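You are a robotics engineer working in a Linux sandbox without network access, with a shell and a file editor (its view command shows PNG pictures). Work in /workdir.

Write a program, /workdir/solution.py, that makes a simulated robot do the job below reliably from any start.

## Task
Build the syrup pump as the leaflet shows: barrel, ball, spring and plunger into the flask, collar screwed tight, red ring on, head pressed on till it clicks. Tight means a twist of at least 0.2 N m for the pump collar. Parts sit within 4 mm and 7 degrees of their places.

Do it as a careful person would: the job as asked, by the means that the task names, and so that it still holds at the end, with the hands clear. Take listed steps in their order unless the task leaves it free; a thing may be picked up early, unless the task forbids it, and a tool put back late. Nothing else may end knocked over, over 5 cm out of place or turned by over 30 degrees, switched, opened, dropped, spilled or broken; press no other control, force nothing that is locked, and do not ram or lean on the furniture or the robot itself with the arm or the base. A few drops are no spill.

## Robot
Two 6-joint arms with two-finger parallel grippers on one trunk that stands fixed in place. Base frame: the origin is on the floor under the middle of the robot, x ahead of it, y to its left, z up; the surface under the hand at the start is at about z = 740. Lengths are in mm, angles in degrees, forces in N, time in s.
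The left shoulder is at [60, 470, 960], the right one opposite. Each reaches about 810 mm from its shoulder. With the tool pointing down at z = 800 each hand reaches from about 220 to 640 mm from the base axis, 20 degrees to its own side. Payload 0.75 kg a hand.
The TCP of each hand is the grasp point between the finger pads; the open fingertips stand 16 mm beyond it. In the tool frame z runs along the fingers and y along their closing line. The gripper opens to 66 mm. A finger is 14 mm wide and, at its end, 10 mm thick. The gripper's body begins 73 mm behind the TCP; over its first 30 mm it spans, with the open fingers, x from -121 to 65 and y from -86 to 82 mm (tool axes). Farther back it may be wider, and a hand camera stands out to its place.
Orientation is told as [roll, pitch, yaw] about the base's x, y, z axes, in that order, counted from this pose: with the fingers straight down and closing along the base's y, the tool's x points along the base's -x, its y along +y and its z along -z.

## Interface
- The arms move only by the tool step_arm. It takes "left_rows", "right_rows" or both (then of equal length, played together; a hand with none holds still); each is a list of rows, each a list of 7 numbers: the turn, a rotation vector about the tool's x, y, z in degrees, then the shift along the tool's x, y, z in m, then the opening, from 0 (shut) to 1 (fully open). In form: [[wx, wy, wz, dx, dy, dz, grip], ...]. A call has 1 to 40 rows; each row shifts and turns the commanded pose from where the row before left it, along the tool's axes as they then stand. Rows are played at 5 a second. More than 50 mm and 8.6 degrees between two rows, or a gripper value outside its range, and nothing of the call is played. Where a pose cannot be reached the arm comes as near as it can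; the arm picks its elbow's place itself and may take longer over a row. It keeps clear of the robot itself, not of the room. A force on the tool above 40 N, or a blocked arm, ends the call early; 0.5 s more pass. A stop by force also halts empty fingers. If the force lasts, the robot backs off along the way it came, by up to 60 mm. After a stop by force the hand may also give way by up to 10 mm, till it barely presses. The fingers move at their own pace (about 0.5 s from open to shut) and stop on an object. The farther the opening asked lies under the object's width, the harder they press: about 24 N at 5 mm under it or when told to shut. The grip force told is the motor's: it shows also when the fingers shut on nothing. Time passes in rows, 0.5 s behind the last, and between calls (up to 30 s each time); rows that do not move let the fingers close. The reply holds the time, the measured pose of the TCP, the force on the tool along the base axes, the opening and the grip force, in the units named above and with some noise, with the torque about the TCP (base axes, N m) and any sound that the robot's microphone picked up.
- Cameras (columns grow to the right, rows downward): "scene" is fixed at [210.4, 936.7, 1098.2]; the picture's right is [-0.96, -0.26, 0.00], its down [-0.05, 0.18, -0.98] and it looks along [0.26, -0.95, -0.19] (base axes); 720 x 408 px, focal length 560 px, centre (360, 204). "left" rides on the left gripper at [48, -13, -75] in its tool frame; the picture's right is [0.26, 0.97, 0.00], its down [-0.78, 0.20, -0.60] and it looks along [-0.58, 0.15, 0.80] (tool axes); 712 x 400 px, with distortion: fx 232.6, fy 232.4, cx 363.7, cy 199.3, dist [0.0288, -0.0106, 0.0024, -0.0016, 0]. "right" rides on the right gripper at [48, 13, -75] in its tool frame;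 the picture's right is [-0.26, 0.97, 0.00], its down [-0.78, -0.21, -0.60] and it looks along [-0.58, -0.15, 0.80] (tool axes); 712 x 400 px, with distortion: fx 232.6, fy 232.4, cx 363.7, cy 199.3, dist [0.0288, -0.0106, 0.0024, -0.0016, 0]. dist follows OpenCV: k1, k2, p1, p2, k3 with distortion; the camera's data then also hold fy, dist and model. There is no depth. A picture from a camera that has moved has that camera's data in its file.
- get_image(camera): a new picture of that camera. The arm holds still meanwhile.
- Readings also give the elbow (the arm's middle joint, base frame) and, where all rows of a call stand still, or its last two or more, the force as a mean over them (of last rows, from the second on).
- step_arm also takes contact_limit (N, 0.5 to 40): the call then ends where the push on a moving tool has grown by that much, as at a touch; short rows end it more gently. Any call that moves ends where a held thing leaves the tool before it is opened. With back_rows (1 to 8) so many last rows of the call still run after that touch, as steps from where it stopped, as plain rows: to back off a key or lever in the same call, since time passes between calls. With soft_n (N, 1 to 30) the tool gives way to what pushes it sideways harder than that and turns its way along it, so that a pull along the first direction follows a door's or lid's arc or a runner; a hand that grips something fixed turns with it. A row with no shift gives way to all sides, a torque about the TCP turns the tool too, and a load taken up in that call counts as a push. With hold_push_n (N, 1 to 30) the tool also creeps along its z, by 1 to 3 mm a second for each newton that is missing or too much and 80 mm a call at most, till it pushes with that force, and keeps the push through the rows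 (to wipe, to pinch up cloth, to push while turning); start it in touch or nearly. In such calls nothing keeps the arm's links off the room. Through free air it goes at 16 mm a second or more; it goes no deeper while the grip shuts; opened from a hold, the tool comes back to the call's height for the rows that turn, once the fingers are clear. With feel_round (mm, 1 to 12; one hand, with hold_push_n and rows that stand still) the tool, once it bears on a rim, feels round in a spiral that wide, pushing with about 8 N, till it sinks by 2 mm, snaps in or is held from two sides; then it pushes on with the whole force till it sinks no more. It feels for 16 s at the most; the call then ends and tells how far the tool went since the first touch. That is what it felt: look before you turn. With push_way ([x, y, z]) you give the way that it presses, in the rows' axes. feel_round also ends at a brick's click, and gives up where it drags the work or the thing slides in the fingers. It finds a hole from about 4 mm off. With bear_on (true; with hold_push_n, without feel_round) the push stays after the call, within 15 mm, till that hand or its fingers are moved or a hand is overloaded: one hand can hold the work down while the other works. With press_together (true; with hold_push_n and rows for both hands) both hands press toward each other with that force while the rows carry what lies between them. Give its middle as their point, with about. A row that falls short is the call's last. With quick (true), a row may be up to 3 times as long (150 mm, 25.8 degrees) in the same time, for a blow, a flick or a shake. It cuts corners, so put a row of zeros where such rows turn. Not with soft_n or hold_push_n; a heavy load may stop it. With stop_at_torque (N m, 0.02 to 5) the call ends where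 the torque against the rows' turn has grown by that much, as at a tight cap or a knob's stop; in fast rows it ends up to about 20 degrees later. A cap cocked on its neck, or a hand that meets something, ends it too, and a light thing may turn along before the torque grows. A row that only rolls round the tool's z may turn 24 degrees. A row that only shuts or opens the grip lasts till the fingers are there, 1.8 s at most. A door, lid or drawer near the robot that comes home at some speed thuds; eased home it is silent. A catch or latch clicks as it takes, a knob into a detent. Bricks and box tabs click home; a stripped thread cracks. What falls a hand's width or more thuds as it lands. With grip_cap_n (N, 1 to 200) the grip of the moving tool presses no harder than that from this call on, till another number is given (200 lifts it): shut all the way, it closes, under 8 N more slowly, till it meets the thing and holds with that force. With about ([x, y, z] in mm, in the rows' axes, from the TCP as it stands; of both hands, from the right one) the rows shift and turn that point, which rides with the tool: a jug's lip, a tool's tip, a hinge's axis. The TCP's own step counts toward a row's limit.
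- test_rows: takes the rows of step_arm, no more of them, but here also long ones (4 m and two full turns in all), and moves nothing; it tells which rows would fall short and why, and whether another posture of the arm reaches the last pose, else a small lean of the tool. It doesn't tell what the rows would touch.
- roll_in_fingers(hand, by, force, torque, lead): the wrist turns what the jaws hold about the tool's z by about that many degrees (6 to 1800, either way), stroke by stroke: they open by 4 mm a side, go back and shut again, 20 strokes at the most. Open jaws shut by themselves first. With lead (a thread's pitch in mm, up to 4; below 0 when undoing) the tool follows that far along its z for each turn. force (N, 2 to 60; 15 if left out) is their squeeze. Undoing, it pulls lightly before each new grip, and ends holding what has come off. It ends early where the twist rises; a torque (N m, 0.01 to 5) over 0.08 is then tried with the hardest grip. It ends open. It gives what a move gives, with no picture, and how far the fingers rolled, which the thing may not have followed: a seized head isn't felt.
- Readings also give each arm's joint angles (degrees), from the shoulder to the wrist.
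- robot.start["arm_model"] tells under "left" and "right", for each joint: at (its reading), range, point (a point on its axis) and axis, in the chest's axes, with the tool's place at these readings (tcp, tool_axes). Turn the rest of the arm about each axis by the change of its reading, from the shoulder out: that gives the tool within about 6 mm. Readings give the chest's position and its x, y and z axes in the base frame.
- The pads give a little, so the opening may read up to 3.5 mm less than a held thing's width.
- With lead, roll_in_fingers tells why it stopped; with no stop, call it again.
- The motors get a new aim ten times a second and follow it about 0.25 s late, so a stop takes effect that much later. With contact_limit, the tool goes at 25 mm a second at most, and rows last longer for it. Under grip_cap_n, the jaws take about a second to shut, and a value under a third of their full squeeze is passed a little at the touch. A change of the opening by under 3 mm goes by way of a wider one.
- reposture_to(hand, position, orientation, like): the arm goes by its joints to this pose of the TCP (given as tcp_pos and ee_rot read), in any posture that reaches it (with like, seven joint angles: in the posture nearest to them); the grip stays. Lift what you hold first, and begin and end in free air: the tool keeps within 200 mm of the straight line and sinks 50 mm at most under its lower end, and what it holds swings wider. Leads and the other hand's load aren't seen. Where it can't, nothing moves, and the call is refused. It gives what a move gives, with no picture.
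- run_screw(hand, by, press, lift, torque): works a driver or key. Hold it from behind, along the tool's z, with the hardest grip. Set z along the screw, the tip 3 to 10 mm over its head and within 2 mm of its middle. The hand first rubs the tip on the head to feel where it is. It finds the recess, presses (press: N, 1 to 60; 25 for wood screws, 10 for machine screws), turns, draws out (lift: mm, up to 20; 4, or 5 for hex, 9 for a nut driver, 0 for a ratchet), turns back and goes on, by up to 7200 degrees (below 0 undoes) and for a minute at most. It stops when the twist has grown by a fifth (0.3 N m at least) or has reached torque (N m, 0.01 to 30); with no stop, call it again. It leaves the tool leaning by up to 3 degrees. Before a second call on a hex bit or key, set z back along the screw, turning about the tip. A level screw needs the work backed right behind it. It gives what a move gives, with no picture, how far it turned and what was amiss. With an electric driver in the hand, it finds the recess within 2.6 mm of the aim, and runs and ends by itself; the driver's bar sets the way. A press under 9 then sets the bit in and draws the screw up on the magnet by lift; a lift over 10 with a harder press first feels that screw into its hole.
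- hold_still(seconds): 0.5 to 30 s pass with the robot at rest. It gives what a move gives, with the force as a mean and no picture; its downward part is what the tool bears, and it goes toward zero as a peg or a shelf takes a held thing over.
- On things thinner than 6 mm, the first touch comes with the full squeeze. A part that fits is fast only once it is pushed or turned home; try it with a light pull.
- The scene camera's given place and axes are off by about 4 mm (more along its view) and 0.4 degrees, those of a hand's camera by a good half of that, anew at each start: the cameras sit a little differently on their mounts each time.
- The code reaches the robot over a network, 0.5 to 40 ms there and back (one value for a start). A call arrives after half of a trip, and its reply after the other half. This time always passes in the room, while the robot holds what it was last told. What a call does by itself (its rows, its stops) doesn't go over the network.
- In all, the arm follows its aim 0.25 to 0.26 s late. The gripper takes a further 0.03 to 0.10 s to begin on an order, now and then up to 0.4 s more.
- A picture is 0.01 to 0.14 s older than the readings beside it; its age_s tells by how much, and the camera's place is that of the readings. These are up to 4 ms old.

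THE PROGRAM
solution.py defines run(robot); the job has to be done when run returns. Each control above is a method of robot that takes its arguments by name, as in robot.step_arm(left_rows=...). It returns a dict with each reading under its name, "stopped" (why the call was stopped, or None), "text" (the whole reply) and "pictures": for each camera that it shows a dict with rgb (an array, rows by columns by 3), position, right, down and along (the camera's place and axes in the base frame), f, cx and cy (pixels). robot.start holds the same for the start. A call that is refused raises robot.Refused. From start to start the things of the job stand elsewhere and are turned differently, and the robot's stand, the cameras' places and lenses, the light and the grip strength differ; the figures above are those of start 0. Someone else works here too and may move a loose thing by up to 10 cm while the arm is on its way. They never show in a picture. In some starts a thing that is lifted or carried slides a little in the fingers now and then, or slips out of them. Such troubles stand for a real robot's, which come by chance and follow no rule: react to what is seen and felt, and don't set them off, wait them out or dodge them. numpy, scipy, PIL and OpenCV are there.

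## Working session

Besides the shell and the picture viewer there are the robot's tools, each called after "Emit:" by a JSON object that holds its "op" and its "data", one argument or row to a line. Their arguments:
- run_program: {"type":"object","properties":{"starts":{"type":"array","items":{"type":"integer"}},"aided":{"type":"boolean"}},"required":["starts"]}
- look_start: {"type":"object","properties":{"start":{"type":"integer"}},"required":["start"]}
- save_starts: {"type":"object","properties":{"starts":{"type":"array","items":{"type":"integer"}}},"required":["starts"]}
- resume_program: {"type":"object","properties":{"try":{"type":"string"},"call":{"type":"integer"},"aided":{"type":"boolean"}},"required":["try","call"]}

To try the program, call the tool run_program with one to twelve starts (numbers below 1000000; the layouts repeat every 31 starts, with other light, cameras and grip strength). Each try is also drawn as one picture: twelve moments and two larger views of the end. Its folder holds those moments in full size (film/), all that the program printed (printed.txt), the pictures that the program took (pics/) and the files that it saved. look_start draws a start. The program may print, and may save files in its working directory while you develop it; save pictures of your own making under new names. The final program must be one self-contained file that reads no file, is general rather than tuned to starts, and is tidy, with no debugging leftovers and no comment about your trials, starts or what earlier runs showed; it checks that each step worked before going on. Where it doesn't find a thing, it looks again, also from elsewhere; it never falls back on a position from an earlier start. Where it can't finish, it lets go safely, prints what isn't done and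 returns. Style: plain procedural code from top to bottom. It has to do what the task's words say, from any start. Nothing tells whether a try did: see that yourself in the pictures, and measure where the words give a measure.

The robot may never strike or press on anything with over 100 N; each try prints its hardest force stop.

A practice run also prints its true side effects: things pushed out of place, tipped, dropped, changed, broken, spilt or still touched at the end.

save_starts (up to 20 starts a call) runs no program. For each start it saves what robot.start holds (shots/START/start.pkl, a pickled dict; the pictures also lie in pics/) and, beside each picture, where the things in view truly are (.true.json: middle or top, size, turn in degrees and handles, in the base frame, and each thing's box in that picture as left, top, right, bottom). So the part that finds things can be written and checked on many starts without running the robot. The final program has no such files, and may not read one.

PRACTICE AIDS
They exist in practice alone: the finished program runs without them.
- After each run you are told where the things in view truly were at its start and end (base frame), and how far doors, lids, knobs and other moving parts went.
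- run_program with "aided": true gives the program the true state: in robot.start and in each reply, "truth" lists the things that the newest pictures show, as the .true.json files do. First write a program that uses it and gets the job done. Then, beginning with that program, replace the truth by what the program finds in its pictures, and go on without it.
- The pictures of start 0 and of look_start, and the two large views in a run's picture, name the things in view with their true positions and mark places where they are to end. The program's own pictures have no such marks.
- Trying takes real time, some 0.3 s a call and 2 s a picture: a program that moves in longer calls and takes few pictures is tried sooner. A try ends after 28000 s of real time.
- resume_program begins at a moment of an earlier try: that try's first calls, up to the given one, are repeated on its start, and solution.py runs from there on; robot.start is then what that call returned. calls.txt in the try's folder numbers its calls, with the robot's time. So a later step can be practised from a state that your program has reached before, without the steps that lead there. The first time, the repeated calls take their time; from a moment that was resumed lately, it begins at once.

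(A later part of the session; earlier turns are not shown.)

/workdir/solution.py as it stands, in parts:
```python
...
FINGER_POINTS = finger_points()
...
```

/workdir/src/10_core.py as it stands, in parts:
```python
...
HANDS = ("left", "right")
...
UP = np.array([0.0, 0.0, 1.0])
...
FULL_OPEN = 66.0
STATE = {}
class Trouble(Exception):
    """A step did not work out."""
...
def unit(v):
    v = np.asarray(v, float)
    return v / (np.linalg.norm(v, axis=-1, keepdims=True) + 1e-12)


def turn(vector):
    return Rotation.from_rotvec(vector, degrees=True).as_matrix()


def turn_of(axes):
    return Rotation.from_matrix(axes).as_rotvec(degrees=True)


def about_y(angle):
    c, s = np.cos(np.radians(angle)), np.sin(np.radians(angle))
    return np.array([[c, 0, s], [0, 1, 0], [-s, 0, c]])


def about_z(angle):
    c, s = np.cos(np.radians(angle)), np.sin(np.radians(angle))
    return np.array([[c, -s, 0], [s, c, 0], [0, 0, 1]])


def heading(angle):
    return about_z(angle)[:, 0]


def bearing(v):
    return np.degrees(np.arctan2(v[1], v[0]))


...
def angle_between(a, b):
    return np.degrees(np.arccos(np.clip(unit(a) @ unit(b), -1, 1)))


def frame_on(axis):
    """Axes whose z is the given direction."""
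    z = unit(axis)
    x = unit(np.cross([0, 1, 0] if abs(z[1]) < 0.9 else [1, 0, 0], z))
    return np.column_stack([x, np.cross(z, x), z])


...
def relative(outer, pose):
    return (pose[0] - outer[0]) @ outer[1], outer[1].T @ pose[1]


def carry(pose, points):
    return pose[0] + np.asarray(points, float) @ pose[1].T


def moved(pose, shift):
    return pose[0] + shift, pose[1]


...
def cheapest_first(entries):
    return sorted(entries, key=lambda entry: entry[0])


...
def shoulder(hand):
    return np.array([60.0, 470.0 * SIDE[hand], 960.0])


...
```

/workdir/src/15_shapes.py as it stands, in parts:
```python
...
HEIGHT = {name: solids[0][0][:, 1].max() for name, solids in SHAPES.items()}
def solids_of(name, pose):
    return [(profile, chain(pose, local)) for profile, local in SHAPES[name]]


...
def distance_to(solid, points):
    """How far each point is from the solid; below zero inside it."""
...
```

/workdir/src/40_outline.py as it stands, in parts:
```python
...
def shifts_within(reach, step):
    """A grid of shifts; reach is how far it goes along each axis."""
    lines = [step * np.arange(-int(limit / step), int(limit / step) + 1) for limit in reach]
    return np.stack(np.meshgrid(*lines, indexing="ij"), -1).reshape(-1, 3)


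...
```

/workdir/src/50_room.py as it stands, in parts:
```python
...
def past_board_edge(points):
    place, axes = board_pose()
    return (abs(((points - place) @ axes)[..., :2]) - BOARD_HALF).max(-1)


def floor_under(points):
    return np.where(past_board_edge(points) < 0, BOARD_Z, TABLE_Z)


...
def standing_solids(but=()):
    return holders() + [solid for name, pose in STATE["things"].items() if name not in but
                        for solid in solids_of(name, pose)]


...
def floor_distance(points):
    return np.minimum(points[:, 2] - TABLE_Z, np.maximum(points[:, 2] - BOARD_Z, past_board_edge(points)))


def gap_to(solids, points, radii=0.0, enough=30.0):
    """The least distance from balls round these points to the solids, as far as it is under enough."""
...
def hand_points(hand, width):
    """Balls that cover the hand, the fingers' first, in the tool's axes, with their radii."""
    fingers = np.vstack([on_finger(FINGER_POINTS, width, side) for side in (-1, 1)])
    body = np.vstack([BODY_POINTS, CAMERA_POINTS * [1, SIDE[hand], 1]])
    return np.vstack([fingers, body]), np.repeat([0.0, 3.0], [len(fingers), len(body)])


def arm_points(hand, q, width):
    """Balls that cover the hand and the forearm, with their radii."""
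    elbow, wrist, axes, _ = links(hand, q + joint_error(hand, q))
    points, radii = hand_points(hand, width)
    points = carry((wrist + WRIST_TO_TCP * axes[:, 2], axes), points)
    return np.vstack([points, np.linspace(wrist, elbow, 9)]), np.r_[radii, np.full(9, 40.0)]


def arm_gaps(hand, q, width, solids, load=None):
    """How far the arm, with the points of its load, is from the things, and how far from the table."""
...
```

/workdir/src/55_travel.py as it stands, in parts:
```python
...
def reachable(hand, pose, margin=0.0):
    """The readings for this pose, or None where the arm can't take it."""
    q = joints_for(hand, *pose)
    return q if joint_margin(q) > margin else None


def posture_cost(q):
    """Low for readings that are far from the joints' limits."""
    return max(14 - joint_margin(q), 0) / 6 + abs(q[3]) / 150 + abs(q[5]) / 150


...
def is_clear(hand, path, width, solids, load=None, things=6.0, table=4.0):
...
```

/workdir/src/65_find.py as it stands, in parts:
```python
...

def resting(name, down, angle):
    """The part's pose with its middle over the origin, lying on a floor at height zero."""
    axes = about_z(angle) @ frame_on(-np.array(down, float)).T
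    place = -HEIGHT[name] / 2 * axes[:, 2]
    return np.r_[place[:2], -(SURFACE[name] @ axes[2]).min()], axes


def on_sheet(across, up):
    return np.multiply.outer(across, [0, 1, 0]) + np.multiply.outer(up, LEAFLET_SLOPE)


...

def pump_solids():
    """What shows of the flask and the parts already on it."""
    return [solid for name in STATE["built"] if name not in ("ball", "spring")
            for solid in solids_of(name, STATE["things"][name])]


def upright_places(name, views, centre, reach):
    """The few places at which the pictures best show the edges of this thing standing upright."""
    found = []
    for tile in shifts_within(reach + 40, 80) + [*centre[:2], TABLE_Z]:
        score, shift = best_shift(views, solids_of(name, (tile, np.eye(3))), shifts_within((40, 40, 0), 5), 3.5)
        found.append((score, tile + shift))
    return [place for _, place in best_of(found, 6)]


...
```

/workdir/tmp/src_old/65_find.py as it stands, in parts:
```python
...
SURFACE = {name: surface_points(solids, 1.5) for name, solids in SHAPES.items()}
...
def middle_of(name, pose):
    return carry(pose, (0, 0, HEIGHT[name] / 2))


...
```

```bash
cd /workdir && cat > src/60_grasp.py <<'E'


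# ---------------------------------------------------------------- choosing grips

# Where on its axis a part may be pinched: the height, its width there and what speaks against it.
PINCHES = {"barrel": ((108, 23.5, 0), (122, 23.5, 0.5), (88, 23.5, 1), (48, 8, 3), (25, 8, 5)),
           "ball": ((6, 12, 0),), "spring": ((22, 15.2, 0), (8, 15.2, 0.3), (15, 15.2, 1.5)),
           "plunger": ((60, 10, 0), (42, 10, 2)), "collar": ((10, 43, 0),), "ring": ((6.5, 22, 0),),
           "head": ((22, 32, 0), (7, 22, 2))}
PAD = np.array([3.0, 0.0, 9.0])

# Heights of a part's lower end over the flask's foot: where it belongs, where it first meets the pump,
# and the span in which it may be let go.
SEAT = {"barrel": 15, "ball": 86, "spring": 99, "plunger": 129, "collar": 136, "ring": 156.3, "head": 190}
ENTRY = {"barrel": 150, "ball": 153, "spring": 153, "plunger": 153, "collar": 203.3, "ring": 203.3, "head": 203.3}
LET_GO = {"barrel": (25, 77), "ball": (151, 161), "spring": (135, 147), "plunger": (131, 141), "collar": (143, 147),
          "ring": (159, 189), "head": (194, 196)}

# The ways to set a part down: which of its own directions points down, and what speaks against it.
SET_DOWN = {"barrel": [((1, 0, -0.065), 0)], "ball": [((0, 0, -1), 0)], "spring": [((0, 0, -1), 0), ((1, 0, 0), 3)],
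            "plunger": [((0, 0, -1), 0), ((1, 0, 0.055), 5)], "collar": [((0, 0, -1), 0), ((1, 0, 0), 7)],
            "ring": [((0, 0, -1), 0), ((1, 0, 0), 7)], "head": [((0, 0, -1), 0), ((0, 1, -0.1), 6), ((0, -1, -0.1), 6)]}
BOTH_REACH = np.array([345.0, 20.0, 0.0])


def resting(name, down, angle):
    """The part's pose with its middle over the origin, lying on a floor at height zero."""
    axes = about_z(angle) @ frame_on(-np.array(down, float)).T
    place = -HEIGHT[name] / 2 * axes[:, 2]
    return np.r_[place[:2], -(SURFACE[name] @ axes[2]).min()], axes


def on_pump(height, angle=0.0):
    return STATE["things"]["flask"][0] + height * UP, about_z(angle)


def pump_solids(but=()):
    """The flask and what shows of the parts already on it."""
    return [solid for name in ["flask"] + STATE["built"] if name in STATE["things"] and name not in but
            for solid in solids_of(name, STATE["things"][name])]


def tool_for(pose, in_hand):
    """The tool's pose that gives the held part this pose."""
    axes = pose[1] @ in_hand[1].T
    return pose[0] - axes @ in_hand[0], axes


def lean_of(in_hand):
    """The angle from the fingers to the held part's axis: 0 as when taken from straight above,
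    more than 0 with the camera on the upper side."""
    axis = in_hand[1][:, 2]
    return np.degrees(np.arctan2(axis[0], -axis[2]))


def ways_held(name, in_hand):
    """The poses in the hand that come to the same for this part; a round part's x points away from the hand."""
    if name == "head":
        return [in_hand]
    ways, axis = [], in_hand[1][:, 2]
    if name == "ball":
        uprights = [about_y(-lean) @ -UP for lean in (0, -12, 12, -24, 24)]
    else:
        uprights = [axis, -axis] if name in ("spring", "ring") else [axis]
    for z in uprights:
        x = unit(np.cross([0, 1, 0], z))
        x = x if x[2] >= 0 else -x
        ways.append((middle_of(name, in_hand) - HEIGHT[name] / 2 * z, np.column_stack([x, np.cross(z, x), z])))
    return ways


def let_go_height(name, in_hand, width):
    """How low the part can be brought before the fingers come too near the pump; None if that is too high."""
    points, radii = (np.concatenate(part) for part in zip(*[hand_points("left", width + more) for more in (0, 12)]))
    for height in np.arange(LET_GO[name][0], LET_GO[name][1] + 1, 2):
        if gap_to(pump_solids(), carry(tool_for(on_pump(height), in_hand), points), radii, 3) > 1.8:
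            return height
    return None


def way_onto_pump(name, in_hand, width, margin):
    """How the left hand best brings the part on: (cost, pose in the hand, heading, height to let go), or None."""
    options = []
    for way in ways_held(name, in_hand):
        height = let_go_height(name, way, width) if -52 < lean_of(way) < 125 else None
        for angle in range(0, 360, 15) if height else ():
            path = [reachable("left", tool_for(on_pump(z, angle), way), margin) for z in (height, ENTRY[name] + 16)]
            if path[0] is not None and path[1] is not None and abs(path[0] - path[1]).max() < 60:
                cost = max(map(posture_cost, path)) + (abs(lean_of(way)) / 25 if name != "barrel" else 0)
                options.append((cost, way, angle, height, path))
    others = standing_solids(but=["flask", name] + STATE["built"])
    for *plan, path in cheapest_first(options)[:20]:
        if is_clear("left", path, width + 12, others, None, 2 + margin, 2 + margin) \
                and is_clear("left", path, width + 12, pump_solids(), None, 1, 1):
            return plan
    return None


def ways_down(name, in_hand):
    """The ways to set the held part down, each as (cost, pose in the hand, which of its directions points down)."""
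    ways = []
    for way in ways_held(name, in_hand):
        for down, cost in SET_DOWN[name]:
            tool = tool_for(resting(name, down, 0), way)
            tilt, points = angle_between(tool[1][:, 2], -UP), carry(tool, hand_points("left", 40)[0])
            if tilt < 56 and points[:, 2].min() > -4 and points[2 * len(FINGER_POINTS):, 2].min() > 5:
                ways.append((cost + tilt / 15 + 6 * abs(tool[1][2, 1]), way, down))
    return ways


def grip_options(hand, name, pose, pinch):
    """Tool poses within reach that would pinch the part across its axis, each after its cost."""
    height, width, against = pinch
    axis, centre = pose[1][:, 2], carry(pose, (0, 0, height))
    level = unit(np.cross(UP, axis) + 1e-6 * heading(bearing(centre - shoulder(hand)) + 90))
    tips = [(x, side * (width / 2 + 8), 17) for x in (-1, 9) for side in (-1, 1)]
    options = []
    for around in range(0, 360, 10):
        across = turn(around * axis) @ level
        if abs(across[2]) > 0.55:
            continue
        down = unit(across[2] * across - UP)
        for tilt in range(-60, 61, 5):
            along = turn(tilt * across) @ down
            axes = np.column_stack([np.cross(across, along), across, along])
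            place = centre - axes @ PAD
            short = max(2.0 - floor_distance(carry((place, axes), tips)).min(), 0) / -along[2]
            q = reachable(hand, (place - short * along, axes)) if short < 5.6 else None
            if q is not None:
                cost = against + abs(tilt) / 12 + 8 * abs(across[2]) + short / 3 + posture_cost(q)
                options.append((cost, (place - short * along, axes)))
    return options


def grip_gap(hand, name, pose, tool, width, opening):
    """The room that a grip, and the way straight down to it, leave to other things; -99 if it can't be done."""
    others, own, gaps = standing_solids(but=(name,)), solids_of(name, pose), []
    for lift, apart in ((0, opening), (0, width), (12, opening), (24, opening), (40, opening)):
        q = reachable(hand, moved(tool, lift * UP), -1)
        if q is None:
            return -99
        to_things, to_table = arm_gaps(hand, q, apart, others)
        points, radii = arm_points(hand, q, apart)
        body_to_table = (floor_distance(points) - radii)[2 * len(FINGER_POINTS):].min()
        if to_table < 1 or to_things < -2 or body_to_table < 3 or gap_to(own, points, radii, 4) < min((apart - width) / 2 - 1, 3):
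            return -99
        gaps.append(min(to_things, 2 * body_to_table))
    return min(gaps)


def cost_onward(hand, name, in_hand, width, detour):
    """What it still takes to get a part held like this onto the pump; detour is the cost of setting it down first."""
    plan = way_onto_pump(name, in_hand, width, 5) if hand == "left" else None
    return plan[0] if plan else detour + min([way[0] for way in ways_down(name, in_hand)], default=np.inf)


def choose_grip(name, pose, detour, like=None):
    """The best grip on the part, or None. With like, an earlier choice, one near to that is preferred."""
    options = []
    for hand in HANDS if detour < np.inf else ("left",):
        for pinch in PINCHES[name]:
            for cost, tool in grip_options(hand, name, pose, pinch):
                if like:
                    cost += 2 * (hand != like["hand"]) + min(np.linalg.norm(turn_of(tool[1].T @ like["tool"][1])) / 12, 2)
                options.append((cost + (detour if hand == "right" else 0), cost, hand, tool, pinch))
    best, onward = {"cost": np.inf}, {}
    for least, cost, hand, tool, (height, width, _) in cheapest_first(options):
        if least >= best["cost"]:
            break
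        in_hand = relative(tool, pose)
        key = hand, height, round(lean_of(in_hand) / 5), round(in_hand[1][1, 0] * 4) * (name == "head")
        if key not in onward:
            onward[key] = cost_onward(hand, name, in_hand, width, detour)
        for opening, narrow in ((width + 9, 2), (min(width + 16, FULL_OPEN), 0)):
            gap = grip_gap(hand, name, pose, tool, width, opening) if cost + onward[key] < best["cost"] else -99
            if gap == -99:
                break
            total = cost + onward[key] + narrow + max(14 - gap, 0) / 2.5 + 8 * max(2.5 - gap, 0)
            if total < best["cost"]:
                best = {"cost": total, "hand": hand, "tool": tool, "pinch": (height, width), "opening": opening, "gap": gap}
    return best if best["cost"] < np.inf else None


def free_spots():
    """Places on the table and the board with room round them, each after its cost."""
    spots = BOTH_REACH + shifts_within((105, 165, 0), 15) + [30, 0, 0]
    spots[:, 2] = floor_under(spots)
    room = np.min([distance_to(solid, spots + 5 * UP) for solid in standing_solids()], 0)
    costs = np.linalg.norm((spots - BOTH_REACH)[:, :2], axis=1) / 50 + np.maximum(75 - room, 0) / 12
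    return cheapest_first([(cost, spot) for cost, spot in zip(costs, spots) if abs(past_board_edge(spot)) > 18])


def choose_place(hand):
    """Where the hand best sets its part down for the left hand to take: (the part's pose, its pose in the hand)."""
    arm = STATE[hand]
    name, width, options = arm["holds"], arm["pinch"][1], []
    for cost, way, down in ways_down(name, arm["in_hand"]):
        for angle in range(0, 360, 20):
            rest = resting(name, down, angle)
            for more, spot in free_spots()[:60]:
                q = reachable(hand, tool_for(moved(rest, spot), way), 2)
                if q is not None:
                    options.append((cost + more + posture_cost(q), moved(rest, spot), way))
    found = []
    for cost, pose, way in cheapest_first(options):
        points = carry(pose, SURFACE[name][::20])
        edge = past_board_edge(points)
        alike = any(np.linalg.norm(pose[0] - other[0]) < 40 and np.trace(pose[1].T @ other[1]) > 2 for _, other, _ in found)
        if not alike and (edge.max() < -5 or edge.min() > 12) and gap_to(standing_solids(), points) > 20 \
                and grip_gap(hand, name, moved(pose, 5 * UP), moved(tool_for(pose, way), 5 * UP), width, width + 12) > 6:
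            grip = choose_grip(name, pose, np.inf)
            found.append((cost + (grip["cost"] if grip else 30), pose, way))
            if len(found) > 5 or grip and grip["cost"] < 4:
                break
    if not found:
        raise Trouble(f"there is no place to set the {name} down")
    return cheapest_first(found)[0][1:]
E
python3 - <<'E'
s=open('/workdir/src/65_find.py').read()
a=s.index('def resting('); b=s.index('def on_sheet(')
s=s[:a]+s[b:]
a=s.index('def pump_solids('); b=s.index('def upright_places(')
s=s[:a]+s[b:]
open('/workdir/src/65_find.py','w').write(s)
s=open('/workdir/src/60_grasp.py').read()
s=s.replace('''    name, width, options = arm["holds"], arm["pinch"][1], []
''','''    name, width, spots, options = arm["holds"], arm["pinch"][1], free_spots()[:60], []
''').replace("for more, spot in free_spots()[:60]:","for more, spot in spots:")
open('/workdir/src/60_grasp.py','w').write(s)
E
sleep 420; cat tmp/o1.txt tmp/o2.txt
```

```text
31  1  1| ri 54+25| ba 50+24| co 50+30| he 36+26| ba 34+12| pl 33+18| sp 28+18| 9 38s
33  4  4| ri 55+27| ba 45+23| co 47+27| he 47+24| ba 49+26| pl 45+18| sp 26+18| 9 38s
35  2  1| ri 57+27| ba 33+20| co 48+27 !0,0,12| he 42+26| ba 41+26| pl 48+18| sp 25+18| 8 35s
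37  2  3| ri 51+24 !1,-0,61| ba 43+21| co 51+29| he 48+22| ba 52+26| pl 45+18| sp 36+18| 9 36s
39  1  1| ri 54+22| ba 48+22| co 53+29| he 41+24| ba 44+27| pl 43+18| sp 33+19| 8 37s
41  1  2| ri 45+23| ba 48+22| co 50+29 !1,-0,18| he 43+26| ba 40+26| pl 43+18| sp 19+19| 8 38s
43  2  2| ri 55+22| ba 47+22| co 49+29 !0,-0,21| he 47+27| ba 42+24| pl 45+18| sp 34+18| 9 36s
45  3  1| ri 56+28| ba 45+23| co 56+30| he 48+26| ba 38+12 !2,1,168| pl 40+18| sp 29+18| 8 37s
47  1  1| ri 58+27| ba 44+18| co 53+29| he 49+18| ba 40+12| pl 44+18| sp 33+19| 10 42s
49  1  3| ri 50+24| ba 48+20| co 47+30| he 43+24| ba 39+23| pl 42+18| sp 36+17| 8 34s
51  2  1| ri 53+26| ba 47+17| co 54+28| he 48+28| ba 43+27| pl 45+18| sp 29+16| 8 29s
53  2  0| ri 57+25| ba 41+20| co 54+27| he 41+25 !0,3,8| ba 46+21| pl 44+18| sp 22+16| 7 30s
55  1  1| ri 60+27| ba 47+23| co 45+27| he 47+26| ba 36+19| pl 37+18| sp 22+17| 7 26s
57  2  1| ri 57+27| ba 42+25| co 53+30| he 43+27| ba 49+26| pl 44+18| sp 29+18| 6 26s
59  1  1| ri 53+25| ba 47+23| co 52+29| he 44+25| ba 47+27| pl 47+18| sp 29+16| 7 27s
61  1  1| ri 48+24| ba 48+24| co 51+29| he 48+26| ba 37+17| pl 30+18| sp 24+18| 6 28s
32  0  2| ri 56+25| ba 46+20| co 55+30| he 49+22| ba 43+27| pl 51+18| sp 20+16| 10 39s
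34  2  2| ri 54+26| ba 53+18| co 54+29| he 39+26| ba 32+14| pl 34+18| sp 34+18| 8 37s
36  1  1| ri 51+25| ba 46+23| co 52+29| he 46+26| ba 43+25| pl 42+18| sp 25+17| 10 37s
38  5  4| ri 56+26| ba 45+23| co 46+28| he 44+25| ba 41+26| pl 38+18| sp 22+20| 8 34s
40  2  1| ri 57+25| ba 51+19| co 55+30| he 46+25| ba 43+25| pl 42+18| sp 26+17| 9 37s
42  1  1| ri 56+25| ba 40+24| co 50+29| he 45+25| ba 36+18| pl 43+18| sp 36+20| 8 37s
44  1  1| ri 55+24| ba 46+22| co 53+29| he 46+25| ba 38+15| pl 42+18| sp 30+18| 8 35s
46  1  0| ri 54+24| ba 47+24| co 49+30| he 44+26| ba 43+23| pl 41+18| sp 31+17| 8 37s
48  2  1| ri 57+25| ba 48+23| co 54+30| he 43+25| ba 39+22 !0,2,172| pl 40+18| sp 30+20| 10 41s
50  2  1| ri 54+23| ba 47+22| co 54+28| he 46+26| ba 39+19| pl 46+18| sp 23+15| 9 36s
52  2  3| ri 58+24| ba 47+23| co 52+28| he 48+21| ba 30+12 !13,-8,1| pl 48+18| sp 27+17| 7 28s
54  2  2| ri 53+26| ba 45+24| co 50+29| he 44+26| ba 34+18 !2,4,16| pl 43+18| sp 28+16| 7 29s
56  3  2| ri 55+23| ba 49+23| co 50+30| he 43+26 !16,-14,81| ba 40+21| pl 35+18| sp 32+20| 7 27s
58  3  2| ri 54+23| ba 48+22| co 47+26| he 45+22| ba 34+14| pl 44+18| sp 16+13 !11,-3,89| 6 25s
60  2  4| ri 51+26| ba 35+21| co 46+27| he 44+25| ba 40+22| pl 31+18| sp 29+16| 7 26s
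```

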